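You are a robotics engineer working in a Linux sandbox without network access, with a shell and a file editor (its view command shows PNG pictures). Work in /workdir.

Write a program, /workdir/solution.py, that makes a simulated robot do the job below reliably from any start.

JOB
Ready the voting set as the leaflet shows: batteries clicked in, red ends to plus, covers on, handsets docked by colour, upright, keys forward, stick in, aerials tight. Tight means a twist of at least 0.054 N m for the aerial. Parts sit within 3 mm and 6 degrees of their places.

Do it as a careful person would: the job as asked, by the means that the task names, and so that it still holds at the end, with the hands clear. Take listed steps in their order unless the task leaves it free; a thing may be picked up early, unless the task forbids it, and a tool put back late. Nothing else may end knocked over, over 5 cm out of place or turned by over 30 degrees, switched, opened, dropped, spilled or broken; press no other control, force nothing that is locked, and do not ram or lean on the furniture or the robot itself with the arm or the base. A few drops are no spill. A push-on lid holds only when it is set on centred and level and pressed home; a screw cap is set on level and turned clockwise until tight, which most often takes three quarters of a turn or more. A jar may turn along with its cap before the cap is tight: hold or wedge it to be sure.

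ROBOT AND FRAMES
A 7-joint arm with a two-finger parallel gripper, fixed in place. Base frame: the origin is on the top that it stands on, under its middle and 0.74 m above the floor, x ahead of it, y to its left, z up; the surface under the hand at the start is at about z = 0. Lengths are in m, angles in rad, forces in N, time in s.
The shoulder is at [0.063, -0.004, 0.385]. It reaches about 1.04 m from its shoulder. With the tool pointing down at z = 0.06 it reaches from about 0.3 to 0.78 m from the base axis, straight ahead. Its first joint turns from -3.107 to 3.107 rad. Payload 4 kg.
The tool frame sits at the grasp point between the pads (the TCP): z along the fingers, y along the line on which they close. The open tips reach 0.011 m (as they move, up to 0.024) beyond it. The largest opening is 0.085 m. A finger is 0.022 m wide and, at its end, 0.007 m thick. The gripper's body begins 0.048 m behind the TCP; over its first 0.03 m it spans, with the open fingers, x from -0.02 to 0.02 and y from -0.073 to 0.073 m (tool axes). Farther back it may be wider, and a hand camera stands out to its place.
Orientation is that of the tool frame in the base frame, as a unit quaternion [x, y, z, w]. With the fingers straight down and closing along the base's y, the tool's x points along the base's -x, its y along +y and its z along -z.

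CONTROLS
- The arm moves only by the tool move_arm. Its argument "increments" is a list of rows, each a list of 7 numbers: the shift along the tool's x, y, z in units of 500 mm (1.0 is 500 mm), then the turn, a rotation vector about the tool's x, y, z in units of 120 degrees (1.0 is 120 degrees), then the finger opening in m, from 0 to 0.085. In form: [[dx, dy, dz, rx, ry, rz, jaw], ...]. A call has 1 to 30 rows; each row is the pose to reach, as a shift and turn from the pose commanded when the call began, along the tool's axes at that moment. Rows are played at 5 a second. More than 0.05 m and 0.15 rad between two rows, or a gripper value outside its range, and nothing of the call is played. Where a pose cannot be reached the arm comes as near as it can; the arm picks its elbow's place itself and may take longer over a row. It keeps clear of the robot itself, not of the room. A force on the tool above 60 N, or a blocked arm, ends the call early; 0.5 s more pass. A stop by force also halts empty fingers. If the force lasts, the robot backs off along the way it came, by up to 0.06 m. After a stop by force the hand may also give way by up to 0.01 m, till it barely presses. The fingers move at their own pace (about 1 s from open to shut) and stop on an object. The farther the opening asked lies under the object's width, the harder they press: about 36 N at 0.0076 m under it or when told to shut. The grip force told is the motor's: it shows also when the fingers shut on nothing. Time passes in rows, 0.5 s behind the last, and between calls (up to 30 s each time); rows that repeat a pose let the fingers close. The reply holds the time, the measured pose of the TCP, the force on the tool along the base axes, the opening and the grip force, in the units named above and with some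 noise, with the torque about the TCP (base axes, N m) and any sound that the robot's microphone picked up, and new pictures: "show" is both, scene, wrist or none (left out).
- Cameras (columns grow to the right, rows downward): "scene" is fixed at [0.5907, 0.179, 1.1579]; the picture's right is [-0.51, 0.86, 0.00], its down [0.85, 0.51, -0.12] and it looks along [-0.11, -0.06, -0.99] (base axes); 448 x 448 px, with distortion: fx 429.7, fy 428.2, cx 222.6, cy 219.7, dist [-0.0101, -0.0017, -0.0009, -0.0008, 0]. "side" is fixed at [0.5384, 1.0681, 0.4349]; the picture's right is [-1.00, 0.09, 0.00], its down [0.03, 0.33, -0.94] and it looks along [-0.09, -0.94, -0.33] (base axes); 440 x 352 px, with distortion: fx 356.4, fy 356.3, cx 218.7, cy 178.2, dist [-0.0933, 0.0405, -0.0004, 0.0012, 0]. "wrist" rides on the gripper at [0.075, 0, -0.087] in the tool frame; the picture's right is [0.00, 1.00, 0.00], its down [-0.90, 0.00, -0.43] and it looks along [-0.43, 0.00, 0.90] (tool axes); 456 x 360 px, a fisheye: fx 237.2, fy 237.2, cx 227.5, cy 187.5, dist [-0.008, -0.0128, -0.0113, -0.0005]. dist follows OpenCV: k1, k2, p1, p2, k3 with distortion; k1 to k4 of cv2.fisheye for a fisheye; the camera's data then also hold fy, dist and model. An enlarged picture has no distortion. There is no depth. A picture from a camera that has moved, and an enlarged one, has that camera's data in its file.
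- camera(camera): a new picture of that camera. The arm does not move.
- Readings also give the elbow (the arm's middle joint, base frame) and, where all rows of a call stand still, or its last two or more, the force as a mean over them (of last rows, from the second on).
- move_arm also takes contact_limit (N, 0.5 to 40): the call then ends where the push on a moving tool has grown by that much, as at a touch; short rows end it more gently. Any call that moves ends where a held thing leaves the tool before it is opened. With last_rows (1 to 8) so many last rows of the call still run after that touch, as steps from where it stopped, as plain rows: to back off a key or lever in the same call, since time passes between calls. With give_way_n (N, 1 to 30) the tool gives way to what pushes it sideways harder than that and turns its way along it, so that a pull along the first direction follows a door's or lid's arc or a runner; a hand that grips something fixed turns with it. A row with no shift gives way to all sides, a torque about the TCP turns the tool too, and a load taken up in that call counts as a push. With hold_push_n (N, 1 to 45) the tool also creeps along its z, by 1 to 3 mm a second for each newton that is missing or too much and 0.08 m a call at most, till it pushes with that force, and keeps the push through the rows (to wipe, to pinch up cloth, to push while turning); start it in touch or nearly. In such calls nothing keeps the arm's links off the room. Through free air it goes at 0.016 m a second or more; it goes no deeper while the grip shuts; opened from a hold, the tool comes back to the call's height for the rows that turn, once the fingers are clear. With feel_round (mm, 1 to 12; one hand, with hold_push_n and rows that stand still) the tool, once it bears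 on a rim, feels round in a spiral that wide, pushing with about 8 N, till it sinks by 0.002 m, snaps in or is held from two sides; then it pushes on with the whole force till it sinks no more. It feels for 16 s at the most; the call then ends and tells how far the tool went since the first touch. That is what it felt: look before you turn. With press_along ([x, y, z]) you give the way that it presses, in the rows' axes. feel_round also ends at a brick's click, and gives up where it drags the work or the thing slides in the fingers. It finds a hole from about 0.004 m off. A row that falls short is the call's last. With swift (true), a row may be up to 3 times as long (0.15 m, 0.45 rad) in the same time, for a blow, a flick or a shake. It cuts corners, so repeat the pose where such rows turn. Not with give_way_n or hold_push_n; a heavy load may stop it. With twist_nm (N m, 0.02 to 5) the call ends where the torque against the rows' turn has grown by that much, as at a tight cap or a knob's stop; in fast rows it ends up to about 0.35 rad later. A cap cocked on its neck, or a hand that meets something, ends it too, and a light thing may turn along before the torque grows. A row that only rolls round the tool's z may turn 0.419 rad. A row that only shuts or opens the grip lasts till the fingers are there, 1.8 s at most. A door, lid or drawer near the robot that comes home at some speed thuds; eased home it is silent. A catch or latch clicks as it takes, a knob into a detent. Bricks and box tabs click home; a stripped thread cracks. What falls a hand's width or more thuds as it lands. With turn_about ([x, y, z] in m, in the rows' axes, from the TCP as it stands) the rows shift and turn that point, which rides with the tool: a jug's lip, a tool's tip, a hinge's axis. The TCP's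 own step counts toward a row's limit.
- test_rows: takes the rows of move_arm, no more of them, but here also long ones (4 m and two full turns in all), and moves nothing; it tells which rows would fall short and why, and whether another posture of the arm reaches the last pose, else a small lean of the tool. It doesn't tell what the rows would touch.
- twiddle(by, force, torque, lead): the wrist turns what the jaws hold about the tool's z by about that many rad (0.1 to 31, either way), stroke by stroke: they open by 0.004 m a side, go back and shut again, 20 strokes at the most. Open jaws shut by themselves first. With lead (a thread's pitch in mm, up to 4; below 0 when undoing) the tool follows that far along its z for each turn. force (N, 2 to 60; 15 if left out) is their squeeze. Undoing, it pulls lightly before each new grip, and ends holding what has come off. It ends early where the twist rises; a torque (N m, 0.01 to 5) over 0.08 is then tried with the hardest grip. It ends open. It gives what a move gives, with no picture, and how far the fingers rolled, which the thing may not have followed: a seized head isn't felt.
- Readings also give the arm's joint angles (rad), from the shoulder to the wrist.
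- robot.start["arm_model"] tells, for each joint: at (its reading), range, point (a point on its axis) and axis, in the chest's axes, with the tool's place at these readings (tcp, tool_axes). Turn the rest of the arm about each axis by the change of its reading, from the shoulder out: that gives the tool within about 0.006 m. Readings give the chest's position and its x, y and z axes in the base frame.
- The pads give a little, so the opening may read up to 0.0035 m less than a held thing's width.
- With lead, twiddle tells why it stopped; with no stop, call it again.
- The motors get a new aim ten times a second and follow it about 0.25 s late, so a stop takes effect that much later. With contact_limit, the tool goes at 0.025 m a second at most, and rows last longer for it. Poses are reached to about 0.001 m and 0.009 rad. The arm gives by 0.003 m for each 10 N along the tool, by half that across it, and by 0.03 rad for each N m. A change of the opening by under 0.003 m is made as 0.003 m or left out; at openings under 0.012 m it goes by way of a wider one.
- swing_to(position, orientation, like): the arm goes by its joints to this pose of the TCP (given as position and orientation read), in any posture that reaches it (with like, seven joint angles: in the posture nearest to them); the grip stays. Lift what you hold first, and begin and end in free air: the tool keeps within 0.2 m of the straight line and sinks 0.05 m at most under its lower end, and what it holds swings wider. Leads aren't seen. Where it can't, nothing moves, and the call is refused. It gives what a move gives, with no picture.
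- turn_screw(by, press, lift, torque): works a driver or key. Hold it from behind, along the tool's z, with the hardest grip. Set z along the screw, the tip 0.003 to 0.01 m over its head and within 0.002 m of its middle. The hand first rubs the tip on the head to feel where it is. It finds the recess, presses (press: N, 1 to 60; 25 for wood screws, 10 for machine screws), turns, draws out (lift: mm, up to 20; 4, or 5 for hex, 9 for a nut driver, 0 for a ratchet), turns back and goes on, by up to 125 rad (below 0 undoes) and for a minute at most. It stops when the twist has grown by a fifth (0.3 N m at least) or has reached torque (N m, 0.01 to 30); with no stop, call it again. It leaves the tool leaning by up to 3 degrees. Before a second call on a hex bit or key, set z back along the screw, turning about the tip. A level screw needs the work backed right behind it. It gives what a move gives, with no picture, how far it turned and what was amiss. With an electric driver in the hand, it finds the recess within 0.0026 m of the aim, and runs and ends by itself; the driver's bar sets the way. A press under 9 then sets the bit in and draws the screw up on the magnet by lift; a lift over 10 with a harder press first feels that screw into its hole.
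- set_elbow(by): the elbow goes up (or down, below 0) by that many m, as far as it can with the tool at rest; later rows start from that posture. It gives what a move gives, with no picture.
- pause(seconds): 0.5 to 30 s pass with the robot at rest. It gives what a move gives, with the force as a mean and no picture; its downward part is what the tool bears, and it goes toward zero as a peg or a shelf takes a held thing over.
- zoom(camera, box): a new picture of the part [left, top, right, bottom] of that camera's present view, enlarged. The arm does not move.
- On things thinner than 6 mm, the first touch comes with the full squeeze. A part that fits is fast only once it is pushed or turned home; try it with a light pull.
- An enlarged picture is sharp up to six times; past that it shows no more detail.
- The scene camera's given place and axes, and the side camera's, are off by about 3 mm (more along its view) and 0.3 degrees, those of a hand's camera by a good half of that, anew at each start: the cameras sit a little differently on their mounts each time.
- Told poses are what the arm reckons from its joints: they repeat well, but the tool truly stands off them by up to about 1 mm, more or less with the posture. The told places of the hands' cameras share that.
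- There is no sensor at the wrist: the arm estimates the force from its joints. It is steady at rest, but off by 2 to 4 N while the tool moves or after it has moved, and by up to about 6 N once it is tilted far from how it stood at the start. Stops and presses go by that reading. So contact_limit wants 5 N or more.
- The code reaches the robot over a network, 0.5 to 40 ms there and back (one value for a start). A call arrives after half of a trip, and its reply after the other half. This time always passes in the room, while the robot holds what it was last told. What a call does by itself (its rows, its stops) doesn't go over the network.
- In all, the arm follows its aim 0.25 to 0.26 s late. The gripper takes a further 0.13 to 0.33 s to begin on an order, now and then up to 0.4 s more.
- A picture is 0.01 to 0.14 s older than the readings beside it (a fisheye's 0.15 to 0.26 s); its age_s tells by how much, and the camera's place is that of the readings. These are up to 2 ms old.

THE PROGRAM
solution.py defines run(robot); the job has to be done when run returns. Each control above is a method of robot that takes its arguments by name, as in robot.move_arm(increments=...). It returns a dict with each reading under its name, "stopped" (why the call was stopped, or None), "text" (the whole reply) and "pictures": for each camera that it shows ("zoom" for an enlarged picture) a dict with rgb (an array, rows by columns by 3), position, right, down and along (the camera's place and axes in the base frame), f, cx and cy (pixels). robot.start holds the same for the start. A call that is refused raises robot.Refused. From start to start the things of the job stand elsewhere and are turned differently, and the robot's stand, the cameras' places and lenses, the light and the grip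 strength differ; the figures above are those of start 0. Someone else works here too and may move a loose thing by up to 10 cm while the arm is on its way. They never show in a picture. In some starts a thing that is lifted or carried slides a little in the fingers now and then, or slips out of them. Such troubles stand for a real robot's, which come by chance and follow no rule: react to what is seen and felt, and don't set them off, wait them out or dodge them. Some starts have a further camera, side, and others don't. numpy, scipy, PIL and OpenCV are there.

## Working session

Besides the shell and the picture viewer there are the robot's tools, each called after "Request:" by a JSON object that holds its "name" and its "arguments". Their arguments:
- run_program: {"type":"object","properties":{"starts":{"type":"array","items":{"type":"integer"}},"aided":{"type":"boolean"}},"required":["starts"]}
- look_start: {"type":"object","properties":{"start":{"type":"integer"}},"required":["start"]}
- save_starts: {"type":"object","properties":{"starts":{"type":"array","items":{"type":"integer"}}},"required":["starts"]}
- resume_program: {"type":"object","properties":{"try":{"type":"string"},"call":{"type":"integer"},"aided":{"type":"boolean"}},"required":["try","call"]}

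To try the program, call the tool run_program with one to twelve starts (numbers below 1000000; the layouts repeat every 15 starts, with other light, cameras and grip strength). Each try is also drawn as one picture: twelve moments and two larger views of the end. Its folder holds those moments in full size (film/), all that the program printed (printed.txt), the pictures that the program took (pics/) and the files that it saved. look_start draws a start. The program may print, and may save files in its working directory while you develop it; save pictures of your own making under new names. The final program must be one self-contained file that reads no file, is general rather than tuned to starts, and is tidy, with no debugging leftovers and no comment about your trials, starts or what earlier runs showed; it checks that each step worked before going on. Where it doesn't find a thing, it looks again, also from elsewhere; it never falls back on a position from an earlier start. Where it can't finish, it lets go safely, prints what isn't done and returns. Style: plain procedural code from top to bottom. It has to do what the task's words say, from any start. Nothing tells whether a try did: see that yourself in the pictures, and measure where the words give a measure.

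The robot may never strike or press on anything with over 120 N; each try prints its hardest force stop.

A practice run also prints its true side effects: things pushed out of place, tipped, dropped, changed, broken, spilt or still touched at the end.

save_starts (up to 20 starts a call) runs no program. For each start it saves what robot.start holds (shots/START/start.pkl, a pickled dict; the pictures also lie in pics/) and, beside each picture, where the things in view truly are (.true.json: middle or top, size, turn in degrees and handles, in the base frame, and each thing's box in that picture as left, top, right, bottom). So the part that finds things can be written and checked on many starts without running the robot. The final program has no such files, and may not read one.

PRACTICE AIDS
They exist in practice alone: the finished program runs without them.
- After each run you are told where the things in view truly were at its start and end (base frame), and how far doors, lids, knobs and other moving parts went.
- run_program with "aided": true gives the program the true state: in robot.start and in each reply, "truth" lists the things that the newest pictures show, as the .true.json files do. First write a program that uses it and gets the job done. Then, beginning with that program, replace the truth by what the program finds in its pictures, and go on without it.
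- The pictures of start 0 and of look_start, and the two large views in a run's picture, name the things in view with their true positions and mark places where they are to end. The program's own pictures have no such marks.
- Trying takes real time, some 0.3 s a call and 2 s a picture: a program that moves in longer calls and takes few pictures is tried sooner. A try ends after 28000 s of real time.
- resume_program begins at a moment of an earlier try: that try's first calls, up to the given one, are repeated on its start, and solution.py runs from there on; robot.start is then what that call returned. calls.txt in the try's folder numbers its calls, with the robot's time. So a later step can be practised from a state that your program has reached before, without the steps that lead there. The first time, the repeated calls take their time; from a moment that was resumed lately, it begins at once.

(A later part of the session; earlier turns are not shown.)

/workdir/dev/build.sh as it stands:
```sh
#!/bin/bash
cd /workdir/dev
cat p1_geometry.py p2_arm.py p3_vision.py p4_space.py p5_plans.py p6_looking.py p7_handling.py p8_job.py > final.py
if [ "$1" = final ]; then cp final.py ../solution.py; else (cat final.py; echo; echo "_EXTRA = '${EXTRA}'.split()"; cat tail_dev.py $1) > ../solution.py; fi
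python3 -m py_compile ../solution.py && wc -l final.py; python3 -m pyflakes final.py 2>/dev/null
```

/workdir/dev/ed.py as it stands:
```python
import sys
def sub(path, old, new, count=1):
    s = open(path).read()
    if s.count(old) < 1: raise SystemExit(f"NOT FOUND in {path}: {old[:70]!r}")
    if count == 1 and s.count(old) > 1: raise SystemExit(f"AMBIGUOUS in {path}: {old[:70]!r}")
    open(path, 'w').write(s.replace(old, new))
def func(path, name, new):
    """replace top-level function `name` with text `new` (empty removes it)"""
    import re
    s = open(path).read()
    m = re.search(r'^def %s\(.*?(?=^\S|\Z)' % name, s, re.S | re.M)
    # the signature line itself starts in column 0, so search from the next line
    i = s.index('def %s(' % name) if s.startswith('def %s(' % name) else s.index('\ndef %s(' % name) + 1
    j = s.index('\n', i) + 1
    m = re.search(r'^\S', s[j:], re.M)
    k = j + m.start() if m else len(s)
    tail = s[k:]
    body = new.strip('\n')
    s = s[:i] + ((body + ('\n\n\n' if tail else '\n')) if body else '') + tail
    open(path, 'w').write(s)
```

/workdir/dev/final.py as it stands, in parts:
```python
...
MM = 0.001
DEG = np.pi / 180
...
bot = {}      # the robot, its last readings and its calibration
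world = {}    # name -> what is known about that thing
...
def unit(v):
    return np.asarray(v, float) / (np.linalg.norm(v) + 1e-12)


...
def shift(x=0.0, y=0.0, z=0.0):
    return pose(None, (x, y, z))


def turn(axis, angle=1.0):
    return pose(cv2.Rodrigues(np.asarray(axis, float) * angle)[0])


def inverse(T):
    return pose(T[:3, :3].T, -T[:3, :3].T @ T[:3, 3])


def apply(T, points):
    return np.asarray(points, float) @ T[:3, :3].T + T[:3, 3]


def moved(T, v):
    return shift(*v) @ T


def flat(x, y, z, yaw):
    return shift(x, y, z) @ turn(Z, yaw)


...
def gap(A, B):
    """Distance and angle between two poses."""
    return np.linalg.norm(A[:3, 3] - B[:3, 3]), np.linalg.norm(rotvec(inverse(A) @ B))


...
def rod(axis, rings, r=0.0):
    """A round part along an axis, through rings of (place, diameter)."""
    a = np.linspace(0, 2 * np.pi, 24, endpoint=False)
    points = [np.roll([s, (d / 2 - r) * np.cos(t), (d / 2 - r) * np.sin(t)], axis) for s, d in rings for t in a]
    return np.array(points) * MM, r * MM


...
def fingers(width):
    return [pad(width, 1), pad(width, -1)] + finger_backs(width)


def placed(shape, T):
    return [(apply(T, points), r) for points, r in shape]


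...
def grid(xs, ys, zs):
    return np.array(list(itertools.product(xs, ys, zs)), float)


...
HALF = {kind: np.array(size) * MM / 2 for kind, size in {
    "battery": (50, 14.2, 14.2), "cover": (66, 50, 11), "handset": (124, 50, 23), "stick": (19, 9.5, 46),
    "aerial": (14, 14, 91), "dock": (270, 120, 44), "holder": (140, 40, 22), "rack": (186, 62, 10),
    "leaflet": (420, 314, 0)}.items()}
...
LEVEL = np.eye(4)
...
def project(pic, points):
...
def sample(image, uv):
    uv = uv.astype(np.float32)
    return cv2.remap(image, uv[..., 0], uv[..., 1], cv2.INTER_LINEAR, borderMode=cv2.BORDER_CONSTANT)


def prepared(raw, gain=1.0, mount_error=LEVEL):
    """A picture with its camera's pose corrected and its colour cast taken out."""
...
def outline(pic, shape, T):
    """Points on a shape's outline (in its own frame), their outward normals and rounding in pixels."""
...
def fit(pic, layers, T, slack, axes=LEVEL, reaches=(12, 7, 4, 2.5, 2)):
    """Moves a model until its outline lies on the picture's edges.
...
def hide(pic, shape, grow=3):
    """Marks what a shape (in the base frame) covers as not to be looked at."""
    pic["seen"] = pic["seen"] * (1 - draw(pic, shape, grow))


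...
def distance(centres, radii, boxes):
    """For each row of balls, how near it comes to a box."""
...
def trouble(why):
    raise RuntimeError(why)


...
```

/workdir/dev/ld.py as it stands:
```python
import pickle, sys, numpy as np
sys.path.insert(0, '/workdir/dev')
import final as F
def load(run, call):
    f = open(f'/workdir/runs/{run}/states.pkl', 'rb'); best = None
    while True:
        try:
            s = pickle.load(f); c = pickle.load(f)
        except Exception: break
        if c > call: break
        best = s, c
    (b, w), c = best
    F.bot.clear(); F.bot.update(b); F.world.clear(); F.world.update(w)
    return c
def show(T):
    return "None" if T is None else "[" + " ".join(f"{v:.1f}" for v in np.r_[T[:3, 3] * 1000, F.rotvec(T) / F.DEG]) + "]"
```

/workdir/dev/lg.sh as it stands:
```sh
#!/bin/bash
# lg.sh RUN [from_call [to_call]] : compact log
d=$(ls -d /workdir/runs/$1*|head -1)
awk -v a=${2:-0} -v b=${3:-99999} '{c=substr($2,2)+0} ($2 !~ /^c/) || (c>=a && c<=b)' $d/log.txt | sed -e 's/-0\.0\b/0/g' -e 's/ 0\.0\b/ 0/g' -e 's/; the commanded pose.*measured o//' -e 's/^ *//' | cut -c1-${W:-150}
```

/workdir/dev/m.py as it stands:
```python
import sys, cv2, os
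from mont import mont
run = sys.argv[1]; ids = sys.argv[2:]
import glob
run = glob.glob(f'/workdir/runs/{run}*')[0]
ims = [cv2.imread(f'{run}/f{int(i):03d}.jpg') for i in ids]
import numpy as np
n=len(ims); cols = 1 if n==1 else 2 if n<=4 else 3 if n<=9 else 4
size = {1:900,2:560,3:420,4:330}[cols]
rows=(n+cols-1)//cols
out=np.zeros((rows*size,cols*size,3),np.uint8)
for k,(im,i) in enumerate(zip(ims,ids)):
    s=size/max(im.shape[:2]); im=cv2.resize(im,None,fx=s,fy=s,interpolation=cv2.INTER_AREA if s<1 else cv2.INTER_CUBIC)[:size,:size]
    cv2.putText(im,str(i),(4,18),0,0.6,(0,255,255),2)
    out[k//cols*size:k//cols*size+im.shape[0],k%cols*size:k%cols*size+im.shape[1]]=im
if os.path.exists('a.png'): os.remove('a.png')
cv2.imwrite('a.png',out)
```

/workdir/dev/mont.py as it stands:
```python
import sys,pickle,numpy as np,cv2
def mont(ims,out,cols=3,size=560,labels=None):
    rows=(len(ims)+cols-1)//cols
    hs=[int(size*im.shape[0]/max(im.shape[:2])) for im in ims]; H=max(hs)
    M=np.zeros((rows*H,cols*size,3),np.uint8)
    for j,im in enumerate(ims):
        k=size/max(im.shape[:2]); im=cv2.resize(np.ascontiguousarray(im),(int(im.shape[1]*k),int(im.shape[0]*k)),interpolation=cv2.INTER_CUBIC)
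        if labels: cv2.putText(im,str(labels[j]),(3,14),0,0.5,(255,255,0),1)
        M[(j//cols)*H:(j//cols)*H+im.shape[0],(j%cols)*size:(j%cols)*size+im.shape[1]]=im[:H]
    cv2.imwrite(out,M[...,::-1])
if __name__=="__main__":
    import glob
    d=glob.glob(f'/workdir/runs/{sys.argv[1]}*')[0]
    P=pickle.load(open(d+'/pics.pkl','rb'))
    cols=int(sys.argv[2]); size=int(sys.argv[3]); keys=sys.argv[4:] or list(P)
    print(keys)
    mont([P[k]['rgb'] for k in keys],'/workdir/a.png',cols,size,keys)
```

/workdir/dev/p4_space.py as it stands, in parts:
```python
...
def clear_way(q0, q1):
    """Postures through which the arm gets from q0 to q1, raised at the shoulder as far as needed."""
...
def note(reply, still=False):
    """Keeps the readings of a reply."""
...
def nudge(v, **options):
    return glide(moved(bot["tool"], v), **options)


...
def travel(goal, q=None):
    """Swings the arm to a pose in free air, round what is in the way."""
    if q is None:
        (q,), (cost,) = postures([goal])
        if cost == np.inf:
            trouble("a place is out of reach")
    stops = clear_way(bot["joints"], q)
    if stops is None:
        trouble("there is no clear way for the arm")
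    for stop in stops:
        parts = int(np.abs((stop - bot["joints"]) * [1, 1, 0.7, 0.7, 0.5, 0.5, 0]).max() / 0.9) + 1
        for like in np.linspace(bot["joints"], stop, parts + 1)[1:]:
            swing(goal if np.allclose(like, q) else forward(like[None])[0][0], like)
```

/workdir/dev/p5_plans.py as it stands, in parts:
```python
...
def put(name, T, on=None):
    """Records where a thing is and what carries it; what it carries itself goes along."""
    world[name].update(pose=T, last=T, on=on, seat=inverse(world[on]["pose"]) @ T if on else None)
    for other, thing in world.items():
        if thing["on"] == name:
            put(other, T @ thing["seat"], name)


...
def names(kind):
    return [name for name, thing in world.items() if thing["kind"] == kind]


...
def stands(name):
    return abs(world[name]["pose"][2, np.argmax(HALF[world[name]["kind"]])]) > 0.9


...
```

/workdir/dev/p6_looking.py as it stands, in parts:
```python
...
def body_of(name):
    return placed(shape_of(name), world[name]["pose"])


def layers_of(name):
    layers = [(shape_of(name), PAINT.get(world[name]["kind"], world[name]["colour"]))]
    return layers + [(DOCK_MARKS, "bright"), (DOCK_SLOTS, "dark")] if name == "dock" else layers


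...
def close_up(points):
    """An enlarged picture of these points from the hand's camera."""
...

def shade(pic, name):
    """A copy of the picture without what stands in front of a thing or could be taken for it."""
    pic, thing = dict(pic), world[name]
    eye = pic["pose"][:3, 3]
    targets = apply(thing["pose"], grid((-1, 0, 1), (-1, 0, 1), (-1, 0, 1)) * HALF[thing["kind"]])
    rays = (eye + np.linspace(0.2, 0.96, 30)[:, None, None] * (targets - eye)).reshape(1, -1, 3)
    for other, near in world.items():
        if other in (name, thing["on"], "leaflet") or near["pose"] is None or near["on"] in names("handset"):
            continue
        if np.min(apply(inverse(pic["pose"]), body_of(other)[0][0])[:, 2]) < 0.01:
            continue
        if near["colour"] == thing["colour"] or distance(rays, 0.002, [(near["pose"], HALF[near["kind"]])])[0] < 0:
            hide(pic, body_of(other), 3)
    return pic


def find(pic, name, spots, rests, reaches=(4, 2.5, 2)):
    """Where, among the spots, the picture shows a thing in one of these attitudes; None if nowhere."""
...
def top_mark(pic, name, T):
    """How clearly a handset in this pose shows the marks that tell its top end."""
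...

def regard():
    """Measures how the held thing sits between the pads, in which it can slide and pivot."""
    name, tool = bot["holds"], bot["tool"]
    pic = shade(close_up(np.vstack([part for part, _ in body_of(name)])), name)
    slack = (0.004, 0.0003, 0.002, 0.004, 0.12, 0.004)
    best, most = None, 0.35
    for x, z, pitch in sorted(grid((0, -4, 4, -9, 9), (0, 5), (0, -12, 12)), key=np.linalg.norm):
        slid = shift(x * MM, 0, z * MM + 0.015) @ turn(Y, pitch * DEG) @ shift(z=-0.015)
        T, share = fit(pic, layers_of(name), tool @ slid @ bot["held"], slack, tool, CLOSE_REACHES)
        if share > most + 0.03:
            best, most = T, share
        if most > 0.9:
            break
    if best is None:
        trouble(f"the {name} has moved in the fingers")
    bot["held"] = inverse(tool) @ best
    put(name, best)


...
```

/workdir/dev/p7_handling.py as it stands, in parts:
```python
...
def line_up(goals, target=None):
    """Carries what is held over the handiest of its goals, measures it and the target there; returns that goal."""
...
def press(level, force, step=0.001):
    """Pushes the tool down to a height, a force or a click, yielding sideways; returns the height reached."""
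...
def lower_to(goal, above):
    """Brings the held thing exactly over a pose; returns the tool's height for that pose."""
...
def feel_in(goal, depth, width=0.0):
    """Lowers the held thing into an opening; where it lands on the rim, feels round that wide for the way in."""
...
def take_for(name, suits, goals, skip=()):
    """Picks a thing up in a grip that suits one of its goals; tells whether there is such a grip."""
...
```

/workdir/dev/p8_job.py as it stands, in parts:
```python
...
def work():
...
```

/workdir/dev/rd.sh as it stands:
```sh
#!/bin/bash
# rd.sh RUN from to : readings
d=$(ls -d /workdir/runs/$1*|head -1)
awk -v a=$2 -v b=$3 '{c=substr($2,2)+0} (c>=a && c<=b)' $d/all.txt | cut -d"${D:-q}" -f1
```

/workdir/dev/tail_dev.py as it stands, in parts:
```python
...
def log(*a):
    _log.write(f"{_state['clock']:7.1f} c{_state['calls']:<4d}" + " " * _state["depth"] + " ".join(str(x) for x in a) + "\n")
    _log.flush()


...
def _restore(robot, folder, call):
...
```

View /workdir/dev/a.png

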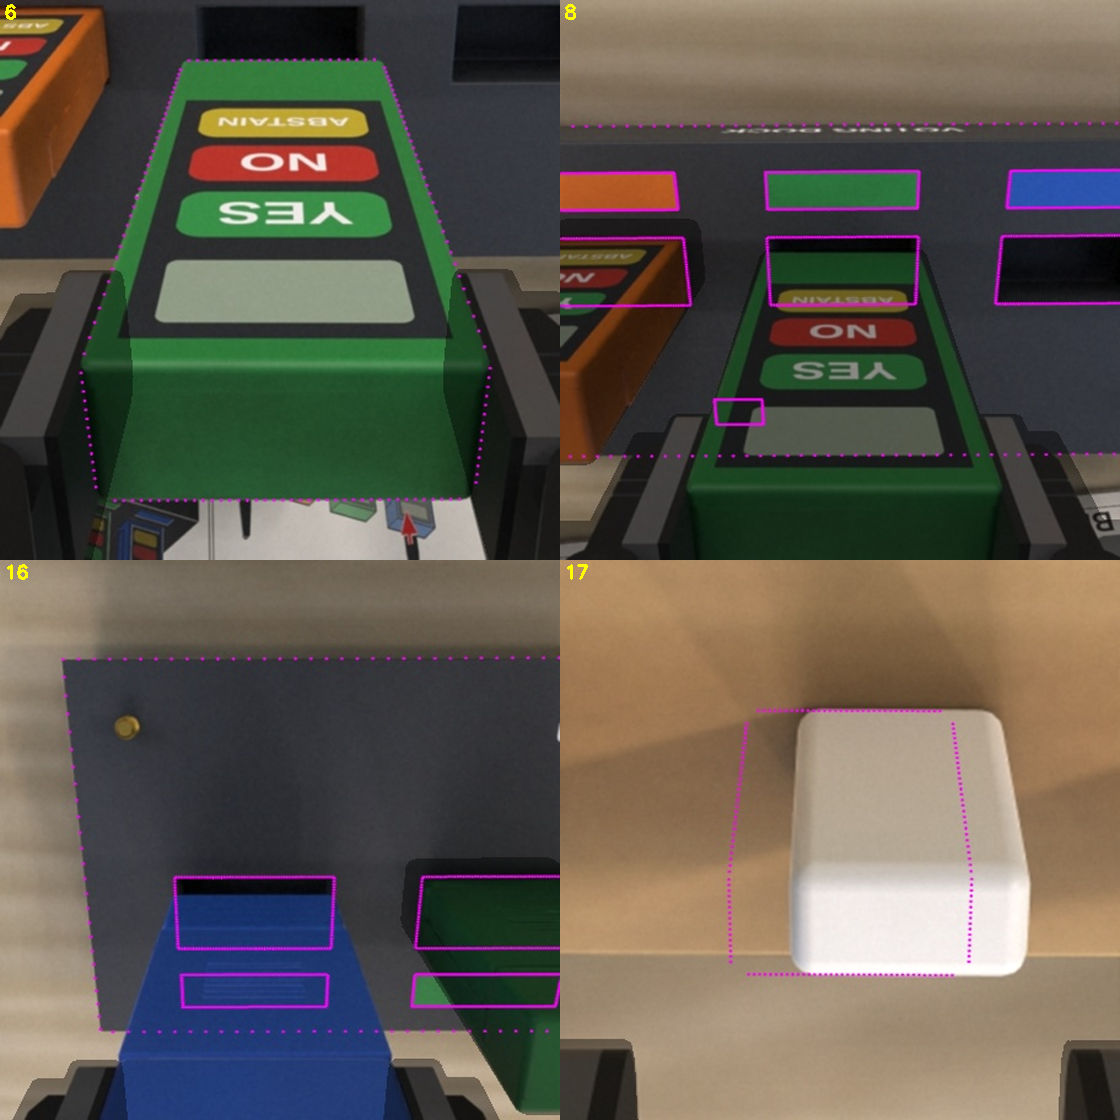

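```bash
cd /workdir/dev && python3 - <<'E'
from ed import *
func('p6_looking.py', 'shade', '''
def shade(pic, name):
    """A copy of the picture without what stands in front of a thing or could be taken for it."""
    pic, thing = dict(pic), world[name]
    eye, spread = pic["pose"][:3, 3], np.linspace(-1, 1, 5)
    targets = apply(thing["pose"], grid(spread, spread, (-1, 1)) * HALF[thing["kind"]])
    rays = (eye + np.linspace(0.2, 0.96, 30)[:, None, None] * (targets - eye)).reshape(1, -1, 3)
    for other, near in world.items():
        if other in (name, thing["on"], "leaflet") or near["pose"] is None or near["on"] in names("handset"):
            continue
        if np.min(apply(inverse(pic["pose"]), body_of(other)[0][0])[:, 2]) < 0.01:
            continue
        if (other == bot["holds"] or near["on"] == name or near["colour"] == thing["colour"]
                or distance(rays, 0.002, [(near["pose"], HALF[near["kind"]])])[0] < 0):
            hide(pic, body_of(other), 3)
    return pic
''')
func('p6_looking.py', 'locate', '''
def best_fit(pic, name, starts, slack, axes=LEVEL):
    """The best of the fits from these poses to an enlarged picture; None if none is good."""
    scale = pic["f"] / gap(pic["pose"], starts[0])[0]
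    reaches = np.geomspace(np.clip(0.003 * scale, 12, 35), 2, 7)
    best, most = None, 0.35
    for start in starts:
        T, share = fit(pic, layers_of(name), start, slack, axes, reaches)
        if share > most + 0.03:
            best, most = T, share
        if most > 0.85:
            break
    return best


def locate(name, near=None):
    """Measures a resting thing, or the part of it near a point, in an enlarged picture."""
    thing = world[name]
    if thing["pose"] is None:
        trouble(f"the {name} has not been found")
    T, half = thing["pose"], HALF[thing["kind"]]
    points = apply(T, grid((-1, 1), (-1, 1), (-1, 1)) * (half + 0.003))
    if near is not None:
        points = apply(T, np.clip(apply(inverse(T), near) + grid((-0.07, 0.07), (-0.07, 0.07), (0,)), -half, half))
    pic = shade(close_up(points), name)
    lean = 0.02 * (thing["kind"] == "aerial" and stands(name))
    starts = [moved(T, v) for v in sorted(grid((0, -4, 4), (0, -4, 4), (0,)) * MM, key=np.linalg.norm)]
    T = best_fit(pic, name, starts, (0.004, 0.004, 0.0006, lean, lean, 0.05))
    if T is None:
        trouble(f"the {name} does not show clearly")
    if thing["kind"] == "handset":
        twin = T @ turn(Z, np.pi)
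        lead = top_mark(pic, name, T) - top_mark(pic, name, twin)
        if abs(lead) > 0.05:
            thing["top known"] = True
        if lead < -0.05:
            T = fit(pic, layers_of(name), twin, (0.002, 0.002, 0.0003, 0, 0, 0.02))[0]
    put(name, T, thing["on"])
    return pic
''')
func('p6_looking.py', 'regard', '''
def regard():
    """Measures how the held thing sits between the pads, in which it can slide and pivot."""
    name, tool = bot["holds"], bot["tool"]
    pic = shade(close_up(np.vstack([part for part, _ in body_of(name)])), name)
    starts = [tool @ shift(x * MM, 0, z * MM + 0.015) @ turn(Y, pitch * DEG) @ shift(z=-0.015) @ bot["held"]
              for x, z, pitch in sorted(grid((0, -4, 4, -9, 9), (0, 5), (0, -12, 12)), key=np.linalg.norm)]
    T = best_fit(pic, name, starts, (0.004, 0.0003, 0.002, 0.004, 0.12, 0.004), tool)
    if T is None:
        trouble(f"the {name} has moved in the fingers")
    bot["held"] = inverse(tool) @ T
    put(name, T)
''')
E
cat > x.py <<'E'

def _resume(robot):
    _restore(robot, "023", 826)
    work()
E
./build.sh x.py
```

```text
1758 final.py
```

Request:
{"name": "resume_program", "arguments": {"try": "023_start8", "call": 826}}

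```text
start 8: the program ran to its end; ended at 2097 s after 677 calls; force stops 0; side effects: none; picture: runs/024_start8/film.png
truly, at the start (base frame, m): voting dock middle [0.532, -0.01, 0.027], turned -136.0 degrees; blue voting handset middle [0.324, 0.155, 0.012], turned -116.0 degrees; green voting handset middle [0.2, 0.052, 0.012], turned -125.0 degrees; orange voting handset middle [0.452, 0.229, 0.012], turned -25.0 degrees; battery middle [0.586, 0.42, 0.007], turned 54.0 degrees; battery middle [0.644, 0.258, 0.007], turned 21.0 degrees; blue battery cover middle [0.826, 0.295, 0.006], turned 168.0 degrees; battery middle [0.492, 0.409, 0.007], turned 36.0 degrees; battery middle [0.54, 0.369, 0.007], turned 82.0 degrees; green battery cover middle [0.599, 0.189, 0.006], turned -137.0 degrees; battery middle [0.481, 0.32, 0.007], turned -30.0 degrees; battery middle [0.717, 0.296, 0.007], turned 56.0 degrees; orange battery cover middle [0.711, 0.134, 0.006], turned -86.0 degrees; aerial middle [0.343, -0.21, 0.05], turned -155.0 degrees; aerial middle [0.253, -0.253, 0.05], turned -155.0 degrees; receiver stick middle [0.298, -0.232, 0.035], turned -155.0 degrees
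truly, at the end (base frame, m): voting dock middle [0.532, -0.01, 0.027], turned -136.0 degrees; blue voting handset middle [0.579, 0.056, 0.083], turned -46.0 degrees; green voting handset middle [0.522, 0.001, 0.083], turned -46.0 degrees; orange voting handset middle [0.464, -0.053, 0.083], turned -46.0 degrees; blue battery cover middle [0.583, 0.052, 0.086], turned -127.0 degrees; green battery cover middle [0.526, -0.003, 0.086], turned 43.0 degrees; orange battery cover middle [0.468, -0.058, 0.086], turned -51.0 degrees; aerial middle [0.618, 0.244, 0.007], turned 110.0 degrees; aerial middle [0.449, 0.15, 0.046], turned -62.0 degrees; receiver stick middle [0.532, -0.066, 0.058], turned -137.0 degrees
the left aerial: the aerial 2 has moved in the fingers
the left aerial: the aerial 1 does not come tight
the left aerial: there is no clear way for the arm
the left aerial: there is no clear way for the arm
the left aerial: there is no clear way for the arm
the left aerial: there is no clear way for the arm
Not done: the left aerial; the right aerial
```

```bash
cd /workdir/dev && ./lg.sh 024 | tail -n +13 | cut -c1-170 | head -80
```

```text
968.0 c826 plug_stick
968.0 c826  take stick fn
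973.7 c832   locate f001 stick d [4.6 -0.3 -0.4 0 0 -0.1] share 0.78 at [297.4 -231.8 34.6 0 0 -154.6]
973.7 c832  move_aside stick list
973.7 c832   take stick fn
980.4 c836    locate f002 stick d [-0.5 -0.5 -0.2 0 0 -0.3] share 0.59 at [297.6 -231.2 34.5 0 0 -154.8]
991.0 c844    -> {pitch=0.000 offset=0.000 width=0.009 opening=0.026 cost=0.027 total=0.055}
991.0 c844   set_down [350.0 -330.0 23.0 0 0 -150.0]
991.0 c844    line_up fn
993.7 c847     regard f003 stick d [-0.2 -0.3 0.7 0 -0.5 0] share 0.86 at [349.4 -329.5 83.5 -0.4 -0.2 -150.0]
993.7 c848     -> [350.0 -330.0 23.0 0 0 -150.0]
999.4 c852    press 0.0419 3
1003.0 c857     -> 0.0477
1003.0 c857    let_go
1004.5 c858     -> stick
1006.0 c859  take stick fn
1013.4 c864   locate f004 stick d [0.3 -0.6 -0.2 0 0 -0.1] share 0.72 at [349.2 -330.3 22.8 0 0 -150.2]
1024.4 c873   -> {pitch=0.000 offset=0.000 width=0.019 opening=0.035 cost=0.003 total=0.059}
1024.4 c873  line_up fn dock
1028.0 c876   regard f005 stick d [0.5 -0.3 -1.0 1.4 0 0] share 0.90 at [530.4 -66.7 122.6 0.5 -1.7 -136.3]
1028.0 c878   locate f006 dock d [-0.2 -0.5 -0.5 0 0 -0.1] share 0.98 at [531.7 -9.9 22.0 0 0 -136.1]
1028.0 c878   -> [530.6 -66.5 63.5 0 0 -136.1]
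1033.9 c884  locate f007 dock d [0.1 -0.3 -0.1 0 0 0.1] share 1.00 at [531.4 -9.8 21.8 0 0 -136.0]
1033.9 c884  feel_in [530.4 -66.4 63.3 0 0 -136.0] 0.0035 2.5000
1037.7 c888   press 0.0899 3.5000
1040.6 c892    -> 0.0928
1046.2 c893   !! stopped in row 5: it sank and bears again, or is held from two sides [] z 91.1 F [1.4, -1.0, 2.5] w 0.0187
1047.7 c894  press 0.0832 20 0.0020
1052.8 c901   !!  ['heard: snap'] z 83.0 F [0.2, -1.5, 13.7] w 0.0187
1053.5 c902   -> 0.0830
1053.5 c902  let_go 0.0050
1055.0 c903   -> stick
1056.4 c904 screw_aerial -1
1056.4 c904  take aerial 2 fn
1062.0 c910   locate f008 aerial 2 d [4.4 -0.3 0.1 0.3 0.2 0] share 0.69 at [252.6 -253.2 49.6 0.3 -0.3 -154.4]
1072.2 c918   -> {pitch=0.000 offset=0.000 width=0.011 opening=0.027 cost=0.083 total=0.164}
1072.2 c918  line_up fn dock
1078.2 c922   trouble the aerial 2 has moved in the fingers
1078.2 c922   regard f009 aerial 2 d [0.0 0 0 0 0 0] share 0.00 at [642.9 39.5 155.2 0 -0.1 -91.2]
1078.2 c922 free_hand
1078.2 c922  set_down [450.0 150.0 45.5 0 0 -60.0]
1078.2 c922   line_up fn
1084.4 c927    regard f010 aerial 2 d [-0.2 0.3 0.5 -0.4 0 0] share 0.82 at [450.6 150.8 106.3 -0.2 0.1 -59.9]
1084.4 c928    -> [450.0 150.0 45.5 0 0 -60.0]
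1089.5 c931   press 0.0801 3
1093.1 c936    -> 0.0867
1093.1 c936   let_go
1094.7 c937    -> aerial 2
1096.4 c938 survey
1096.4 c938  park arr
1101.9 c945  spot {} ['dock', 'rack', 'holder', 'aerial 2']
1101.9 c945   -> []
1101.9 c945  overview f011
1101.9 c945 screw_aerial -1
1101.9 c945  take aerial 1 fn
1108.8 c949   locate f012 aerial 1 d [4.5 0.1 0.2 0.1 0.2 -0.2] share 0.69 at [342.9 -210.5 49.7 0.3 -0.1 -154.6]
1119.7 c958   -> {pitch=0.000 offset=0.000 width=0.011 opening=0.027 cost=0.001 total=0.075}
1119.7 c958  line_up fn dock
1123.8 c961   regard f013 aerial 1 d [10.9 -9.0 -4.3 -8.1 -9.5 -0.1] share 0.43 at [637.1 28.9 150.9 -13.9 -1.0 -90.8]
1123.8 c963   locate f014 dock d [1.1 -1.9 0.1 0 0 -0.2] share 0.94 at [531.6 -10.2 22.1 0 0 -136.1]
1123.8 c963   -> [643.6 39.3 95.6 0 0 -91.1]
1131.8 c971  locate f015 dock d [0.2 0.1 0 0 0 0.1] share 0.94 at [531.5 -10.3 22.1 0 0 -136.0]
1131.8 c971  feel_in [643.5 39.2 95.6 0 0 -91.0] 0.0030 2.5000
1137.4 c977   press 0.1438 3.5000
1141.0 c982    -> 0.1438
1141.0 c982  press 0.1408 3
1143.2 c985   -> 0.1403
1179.4 c986  !! the grip shut on nothing ['fingers rolled: 7.505'] z 136.8 F [-1.6, -0.5, 0] w 0
1181.5 c987  !! the jaws are shut, and hold nothing ['fingers rolled: 0'] z 136.8 F [-1.6, -0.5, 0] w 0
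1183.5 c988  !! the jaws are shut, and hold nothing ['fingers rolled: 0'] z 136.7 F [-1.7, -0.4, 0] w 0
1185.5 c989  !! the jaws are shut, and hold nothing ['fingers rolled: 0'] z 136.8 F [-1.6, -0.4, 0.1] w 0
1187.5 c990  !! the jaws are shut, and hold nothing ['fingers rolled: 0'] z 136.7 F [-1.6, -0.5, 0] w 0
1189.6 c991  !! the jaws are shut, and hold nothing ['fingers rolled: 0'] z 136.7 F [-1.6, -0.4, 0] w 0
1191.6 c992  !! the jaws are shut, and hold nothing ['fingers rolled: 0'] z 136.8 F [-1.6, -0.4, 0] w 0
1193.6 c993  !! the jaws are shut, and hold nothing ['fingers rolled: 0'] z 136.7 F [-1.6, -0.5, 0] w 0
1195.6 c994  !! the jaws are shut, and hold nothing ['fingers rolled: 0'] z 136.7 F [-1.6, -0.5, 0.1] w 0
1197.7 c995  !! the jaws are shut, and hold nothing ['fingers rolled: 0'] z 136.7 F [-1.5, -0.5, 0] w 0
1199.7 c996  !! the jaws are shut, and hold nothing ['fingers rolled: 0'] z 136.7 F [-1.5, -0.5, 0.1] w 0
1201.7 c997  !! the jaws are shut, and hold nothing ['fingers rolled: 0'] z 136.7 F [-1.6, -0.5, 0] w 0
1203.7 c998  !! the jaws are shut, and hold nothing ['fingers rolled: 0'] z 136.7 F [-1.6, -0.4, 0] w 0
```

```bash
cd /workdir/dev && python3 m.py 024 5 7 8 9 10 13 15 4 12; ./rd.sh 024 884 903 | cut -c1-100
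```

```text
1034.8 c885 [532.0 -67.1 109.8 -165.1 70.6 3.1] F [-1.2, -1.3, 0.1] M [0.03, -0.38, -0.19] w 0.0187 
1035.9 c886 [531.4 -66.7 97.0 -165.5 69.9 2.5] F [-1.0, -0.9, 0.9] M [0.01, -0.24, -0.07] w 0.0187 3
1036.8 c887 [531.2 -66.7 96.3 -165.1 70.6 2.3] F [-0.5, -0.8, 0.8] M [-0.05, -0.2, -0.11] w 0.0187 3
1037.7 c888 [531.2 -66.4 95.1 -165.1 70.6 2.3] F [-0.7, -0.9, 0.9] M [0.0, -0.27, -0.2] w 0.0187 36.
1038.5 c889 [531.3 -66.9 94.2 -165.1 70.6 2.3] F [-0.5, -1.1, 1.0] M [-0.03, -0.21, -0.2] w 0.0187 3
1039.2 c890 [531.3 -66.6 92.9 -165.2 70.6 2.3] F [-0.2, -0.8, 1.5] M [-0.1, -0.15, -0.15] w 0.0187 3
1039.9 c891 [531.8 -67.1 92.8 -165.2 70.6 2.3] F [0.8, -1.6, 3.5] M [-0.14, -0.08, -0.23] w 0.0187 3
1040.6 c892 [531.7 -67.0 92.8 -165.2 70.6 2.2] F [0.7, -2.1, 5.6] M [-0.14, -0.07, -0.23] w 0.0187 3
1046.2 c893 [531.6 -67.3 91.1 -165.2 71.2 2.0] F [1.4, -1.0, 2.5] M [-0.2, -0.04, -0.02] w 0.0187 36
1047.7 c894 [531.7 -67.2 91.2 165.3 -71.3 -2.0] F [0.7, -1.2, 2.5] M [-0.23, -0.03, -0.01] w 0.0187 
1048.4 c895 [531.8 -67.2 90.7 -165.2 71.1 2.0] F [-0.4, -0.9, 6.3] M [-0.2, 0.03, -0.03] w 0.0187 36
1049.1 c896 [531.9 -67.2 90.2 -165.2 71.1 2.2] F [-1.0, -0.9, 8.4] M [-0.23, 0.04, -0.03] w 0.0187 3
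1049.9 c897 [531.7 -67.2 88.7 -165.2 71.1 2.2] F [-1.6, -0.9, 10.5] M [-0.29, 0.04, 0.04] w 0.0187 3
1050.6 c898 [531.6 -67.1 88.4 -165.2 71.2 1.8] F [-0.8, -0.7, 13.2] M [-0.29, 0.02, 0.03] w 0.0187 3
1051.3 c899 [531.5 -66.9 87.8 -165.1 71.0 2.0] F [-1.5, -0.5, 16.1] M [-0.28, 0.04, 0.04] w 0.0187 3
1052.0 c900 [531.4 -66.8 87.3 -165.2 71.2 1.6] F [-0.8, -1.0, 18.0] M [-0.31, 0.03, 0.05] w 0.0187 3
1052.8 c901 [531.5 -66.9 83.0 -165.2 71.2 1.4] F [0.2, -1.5, 13.7] M [-0.17, -0.03, 0.05] w 0.0187 3
1053.5 c902 [531.5 -66.9 83.0 -165.2 71.2 1.6] F [1.1, -2.4, 4.9] M [-0.14, -0.13, 0.03] w 0.0187 36
1055.0 c903 [531.4 -66.9 82.9 -165.2 71.2 1.6] F [0.7, -1.1, 0.8] M [-0.13, -0.05, 0.01] w 0.0288 0.
```

View /workdir/dev/a.png

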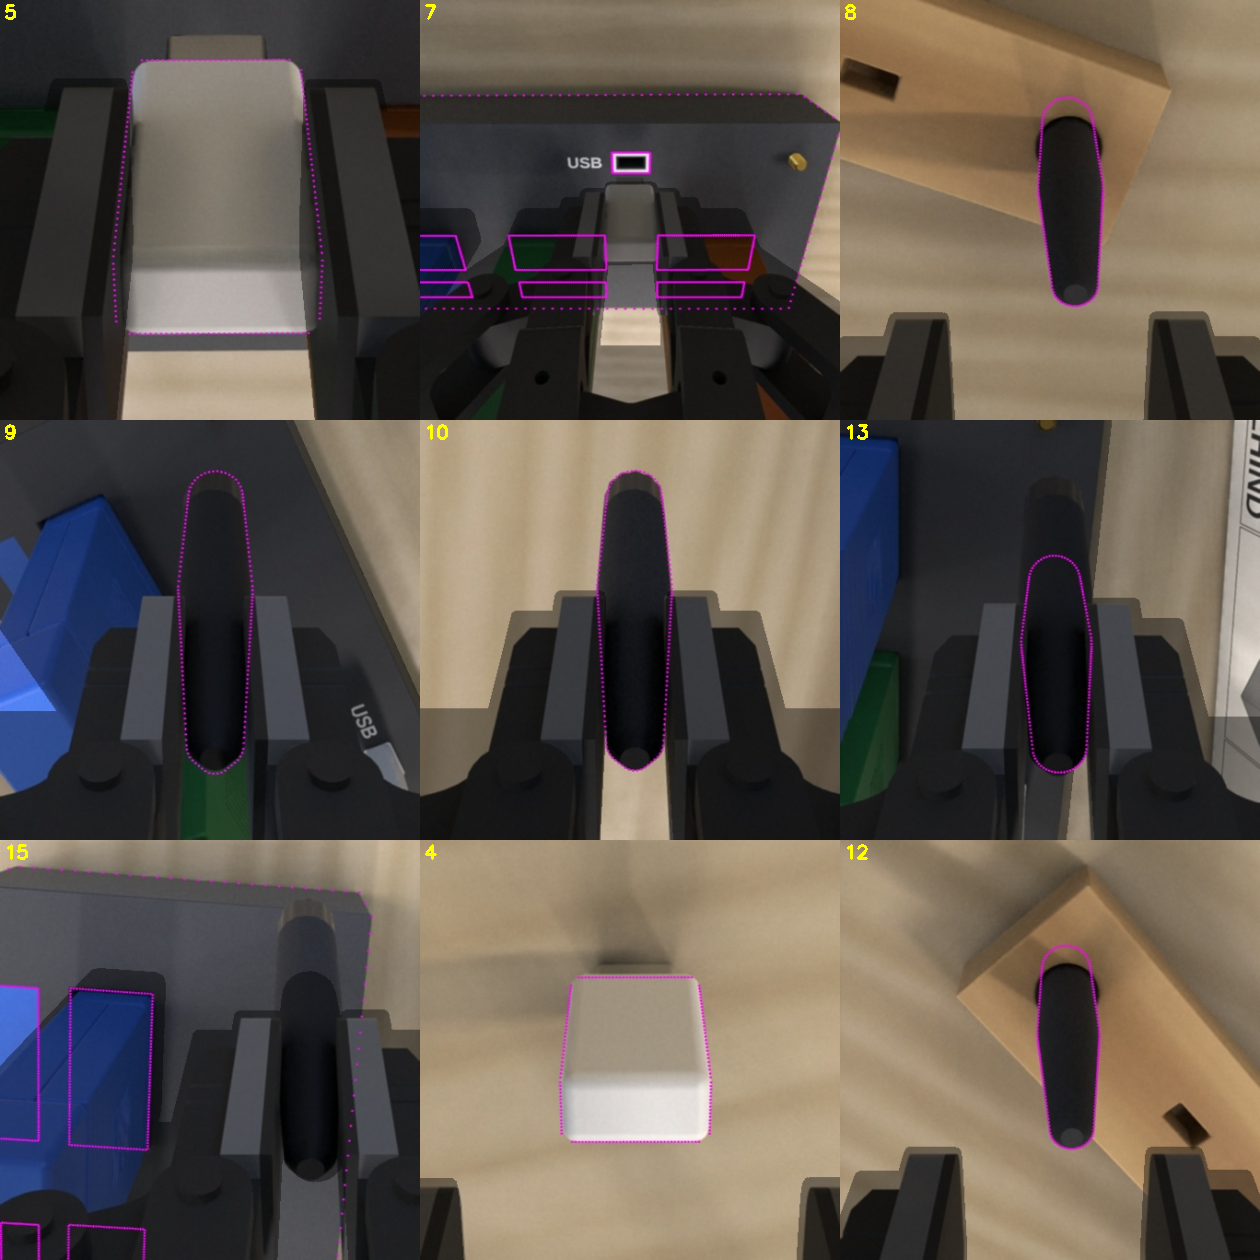

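```bash
cd /workdir/dev && cat >> ld.py <<'E'
import glob, cv2, os
def fits(run):
    f = open(glob.glob(f'/workdir/runs/{run}*')[0] + '/fits.pkl', 'rb'); out = []
    while True:
        try: out.append(pickle.load(f))
        except Exception: return out
def repic(rec, width=None):
    raw, name, T, gain, tool = rec
    pic = F.prepared(raw, gain); pic['pose'] = raw['pose']
    if width is None: pic['seen'] = raw['seen']
    else: F.hide(pic, F.placed(F.fingers(width), tool), 4)
    return pic
def overlay(pic, layers, T, gamma=1):
    im = np.clip(255 * (pic["image"] / 255) ** gamma * (0.6 + 0.4 * pic["seen"][..., None]), 0, 255).astype(np.uint8)
    for shape, _ in layers:
        s, n, b = F.outline(pic, shape, T)
        for u in F.project(pic, F.apply(T, s)) + n * b[:, None] if len(s) else ():
            cv2.circle(im, tuple(int(v) for v in np.round(np.clip(u, -999, 999) * 8)), 5, (255, 0, 255), -1, cv2.LINE_AA, 3)
    return im
from mont import mont
def view(ims, cols=3, size=420, labels=None):
    if os.path.exists('a.png'): os.remove('a.png')
    mont(ims, 'a.png', cols, size, labels)
E
sed -i "s#f = open(f'/workdir/runs/{run}/states.pkl', 'rb')#import glob; f = open(glob.glob(f'/workdir/runs/{run}*')[0] + '/states.pkl', 'rb')#" ld.py
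cat > t21.py <<'E'
from ld import *
load('024', 961)
R = [r for r in fits('024') if r[1].startswith('aerial')]
ims=[]
for r in R[1:3]+R[4:5]:
    pic = repic(r, 0.011); T0 = r[2]; tool=r[4]
    L = F.layers_of('aerial 1')
    for d in ((0,0,0),(2,0,0),(0,0,3)):
        T, share = F.fit(pic, L, tool@F.shift(*np.array(d)*.001)@F.inverse(tool)@T0, (0.004, 0.0003, 0.002, 0.004, 0.12, 0.004), tool, np.geomspace(16,2,7))
        print(show(F.inverse(tool)@T), round(share,2))
    ims.append(overlay(pic, L, T, 0.5))
view(ims)
E
python3 t21.py
```

```text
[0.3 -0.1 41.5 103.4 147.0 0.2] 0.53
[-0.3 -0.0 41.2 102.8 146.3 1.1] 0.57
[-1.4 -0.0 44.0 -103.3 -147.0 0.7] 0.54
[0.5 -0.2 40.7 103.6 146.7 0.3] 0.81
[0.7 -0.2 40.5 103.5 146.7 0.4] 0.81
[-0.4 -0.2 42.1 103.8 147.0 -0.2] 0.78
[0.0 -0.3 42.2 62.0 168.9 0.7] 0.71
[0.1 -0.3 42.1 62.0 168.9 0.7] 0.71
[-0.8 -0.3 43.3 -62.0 -168.7 -0.5] 0.71
```

View /workdir/dev/a.png

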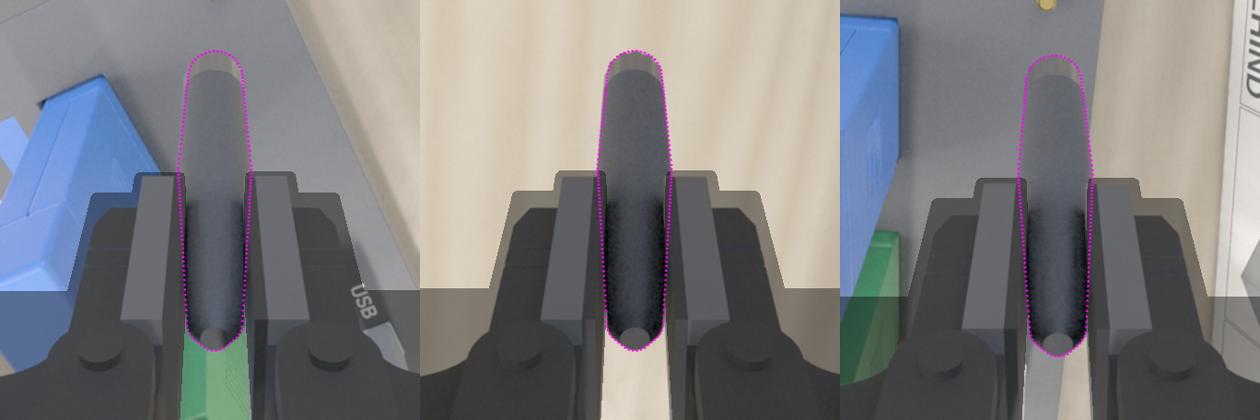

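```bash
cd /workdir/dev && cat > t21.py <<'E'
from ld import *
load('024', 961)
R = [r for r in fits('024') if r[1].startswith('aerial')]
r=R[2]; pic = repic(r, 0.011); T0 = r[2]; tool=r[4]
T,_=F.fit(pic, F.layers_of('aerial 1'), T0, (0.004, 0.0003, 0.001, 0.004, 0.12, 0.004), tool, np.geomspace(16,2,7))
eye=F.apply(F.inverse(T), pic['pose'][:3,3]); d=F.unit(eye*[1,1,0])
zs=np.arange(-48,-28,0.5)
P=F.apply(T, np.array([d*0.0066+[0,0,z*.001] for z in zs]))
print([(z,int(v)) for z,v in zip(zs, F.sample(pic['image'][...,0], F.project(pic,P)[None])[0])])
SL=[F.rod(2, [(-33.5, 13.2), (-0.7,14), (42.5,7.9),(45.5,4.1)])]
for r in R[1:3]+R[4:5]:
    pic = repic(r, 0.011); T0 = r[2]; tool=r[4]
    for L in ([(SL,'dark')], [(SL,'dark')]+F.layers_of('aerial 1')):
      for d in ((0,0,0),(2,0,0),(0,0,3)):
        T, share = F.fit(pic, L, tool@F.shift(*np.array(d)*.001)@F.inverse(tool)@T0, (0.004, 0.0003, 0.002, 0.004, 0.12, 0.004), tool, np.geomspace(16,2,7))
        print(np.round(F.apply(F.inverse(tool)@T,(0,0,-0.0455))*1000,1), round(share,2), end='; ')
      print()
E
python3 t21.py | sed 's/np.float64//g'
```

```text
[((-48.0), 176), ((-47.5), 175), ((-47.0), 175), ((-46.5), 175), ((-46.0), 174), ((-45.5), 163), ((-45.0), 123), ((-44.5), 83), ((-44.0), 61), ((-43.5), 55), ((-43.0), 55), ((-42.5), 54), ((-42.0), 54), ((-41.5), 54), ((-41.0), 54), ((-40.5), 52), ((-40.0), 51), ((-39.5), 52), ((-39.0), 52), ((-38.5), 53), ((-38.0), 53), ((-37.5), 53), ((-37.0), 53), ((-36.5), 52), ((-36.0), 52), ((-35.5), 51), ((-35.0), 51), ((-34.5), 50), ((-34.0), 45), ((-33.5), 37), ((-33.0), 32), ((-32.5), 32), ((-32.0), 32), ((-31.5), 32), ((-31.0), 32), ((-30.5), 31), ((-30.0), 32), ((-29.5), 32), ((-29.0), 33), ((-28.5), 33)]
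[ 0.2 -0.1 86.9] 0.66; [ 0.3 -0.1 86.8] 0.66; [-0.7  0.1 89.5] 0.64; 
[ 0.3 -0.1 86.7] 0.6; [ 0.3 -0.1 86.6] 0.6; [-0.4  0.  88.6] 0.6; 
[ 0.3 -0.2 86.3] 0.88; [ 4.8 -0.2 87.4] 0.86; [ 4.  -0.3 90.3] 0.83; 
[ 0.3 -0.2 86.1] 0.84; [ 4.1 -0.3 89.2] 0.73; [ 0.1 -0.2 86.8] 0.81; 
[-0.  -0.6 87.7] 0.73; [ 5.1 -0.7 87.5] 0.47; [-0.4 -0.6 89. ] 0.73; 
[-0.1 -0.6 87.6] 0.72; [ 5.  -0.7 87.5] 0.4; [-0.3 -0.6 88.4] 0.72; 
```

```bash
cd /workdir/dev && python3 - <<'E'
from ed import *
sub('p6_looking.py', '''        if (other == bot["holds"] or near["on"] == name or near["colour"] == thing["colour"]
                or''', '''        if (other == bot["holds"] or near["on"] == name or near["colour"] == thing["colour"] and other != "dock"
                or''')
sub('p6_looking.py', '''    best, most = None, 0.35
    for start in starts:
        T, share = fit(pic, layers_of(name), start, slack, axes, reaches)
        if share > most + 0.03:
            best, most = T, share
        if most > 0.85:
            break
    return best''', '''    best, needed = None, 0.35
    for start in starts:
        T, share = fit(pic, layers_of(name), start, slack, axes, reaches)
        if share > needed:
            best, needed = T, share + 0.06
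        needed = max(needed, 0.55)
        if needed > 0.9:
            break
    return best''')
sub('p4_space.py', '''    stops = clear_way(bot["joints"], q)
    if stops is None:
        trouble("there is no clear way for the arm")
''', '''    for _ in range(3):
        stops = clear_way(bot["joints"], q)
        if stops:
            break
        nudge(0.04 * Z, stride=0.01, contact_limit=10)
    else:
        trouble("there is no clear way for the arm")
''')
E
cat > x.py <<'E'

def _ang(robot, tag):
    r = robot.camera(camera="wrist")
    t = r["truth"]
    t = t if isinstance(t, list) else t.get("things", t)
    log(tag, [x for x in t if "aerial" in str(x) and "rack" not in str(x)][:2])


def _resume(robot):
    _restore(robot, "024", 904)
    name, side = "aerial 2", -1

    def goals():
        return [(world["dock"]["pose"] @ flat(side * 0.115, 0.042, 0.0735, a * DEG), 0) for a in range(0, 360, 45)]
    take_for(name, straight, goals)
    goal = line_up(goals, "dock")
    lower_to(goal, 0.02)
    locate("dock", goal[:3, 3])
    goal = min(goals(), key=lambda option: gap(option[0], goal)[1])[0]
    feel_in(goal, 0.003, 2.5)
    press(bot["tool"][2, 3] - 0.003, 3)
    bot["holds"] = None
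    _ang(robot, "start")
    for k in range(8):
        r = note(robot.twiddle(by=6.0, force=20, torque=0.02, lead=1.0))
        log(r["stopped"], r["joint angles"][6])
        _ang(robot, "after")
        if r["stopped"] and "twist" in r["stopped"]:
            break
    for tq in (0.02, 0.04, 0.06, 0.08, 0.08):
        r = note(robot.twiddle(by=1.5, force=20, torque=tq, lead=1.0))
        log(tq, r["stopped"], r["joint angles"][6], r["torque"])
        _ang(robot, "after")
E
./build.sh x.py
```

```text
1763 final.py
```

Request:
{"name": "resume_program", "arguments": {"try": "024_start8", "call": 904, "aided": true}}

```text
start 8: the program ran to its end; ended at 1253 s after 55 calls; force stops 0; side effects: none; picture: runs/025_start8/film.png
truly, at the start (base frame, m): voting dock middle [0.532, -0.01, 0.027], turned -136.0 degrees; blue voting handset middle [0.324, 0.155, 0.012], turned -116.0 degrees; green voting handset middle [0.2, 0.052, 0.012], turned -125.0 degrees; orange voting handset middle [0.452, 0.229, 0.012], turned -25.0 degrees; battery middle [0.586, 0.42, 0.007], turned 54.0 degrees; battery middle [0.644, 0.258, 0.007], turned 21.0 degrees; blue battery cover middle [0.826, 0.295, 0.006], turned 168.0 degrees; battery middle [0.492, 0.409, 0.007], turned 36.0 degrees; battery middle [0.54, 0.369, 0.007], turned 82.0 degrees; green battery cover middle [0.599, 0.189, 0.006], turned -137.0 degrees; battery middle [0.481, 0.32, 0.007], turned -30.0 degrees; battery middle [0.717, 0.296, 0.007], turned 56.0 degrees; orange battery cover middle [0.711, 0.134, 0.006], turned -86.0 degrees; aerial middle [0.343, -0.21, 0.05], turned -155.0 degrees; aerial middle [0.253, -0.253, 0.05], turned -155.0 degrees; receiver stick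 middle [0.298, -0.232, 0.035], turned -155.0 degrees
truly, at the end (base frame, m): voting dock middle [0.533, -0.011, 0.027], turned -136.0 degrees; blue voting handset middle [0.58, 0.055, 0.083], turned -46.0 degrees; green voting handset middle [0.522, 0.001, 0.083], turned -46.0 degrees; orange voting handset middle [0.464, -0.054, 0.083], turned -46.0 degrees; blue battery cover middle [0.584, 0.051, 0.086], turned -128.0 degrees; green battery cover middle [0.527, -0.004, 0.086], turned 43.0 degrees; orange battery cover middle [0.468, -0.058, 0.086], turned -52.0 degrees; aerial middle [0.343, -0.21, 0.05], turned -155.0 degrees; aerial middle [0.646, 0.039, 0.092], turned 138.0 degrees; receiver stick middle [0.532, -0.067, 0.058], turned -137.0 degrees; leaflet middle [0.672, -0.184, 0.133], turned -129.0 degrees; cell rack middle [0.604, 0.315, 0.005], turned -135.0 degrees
```

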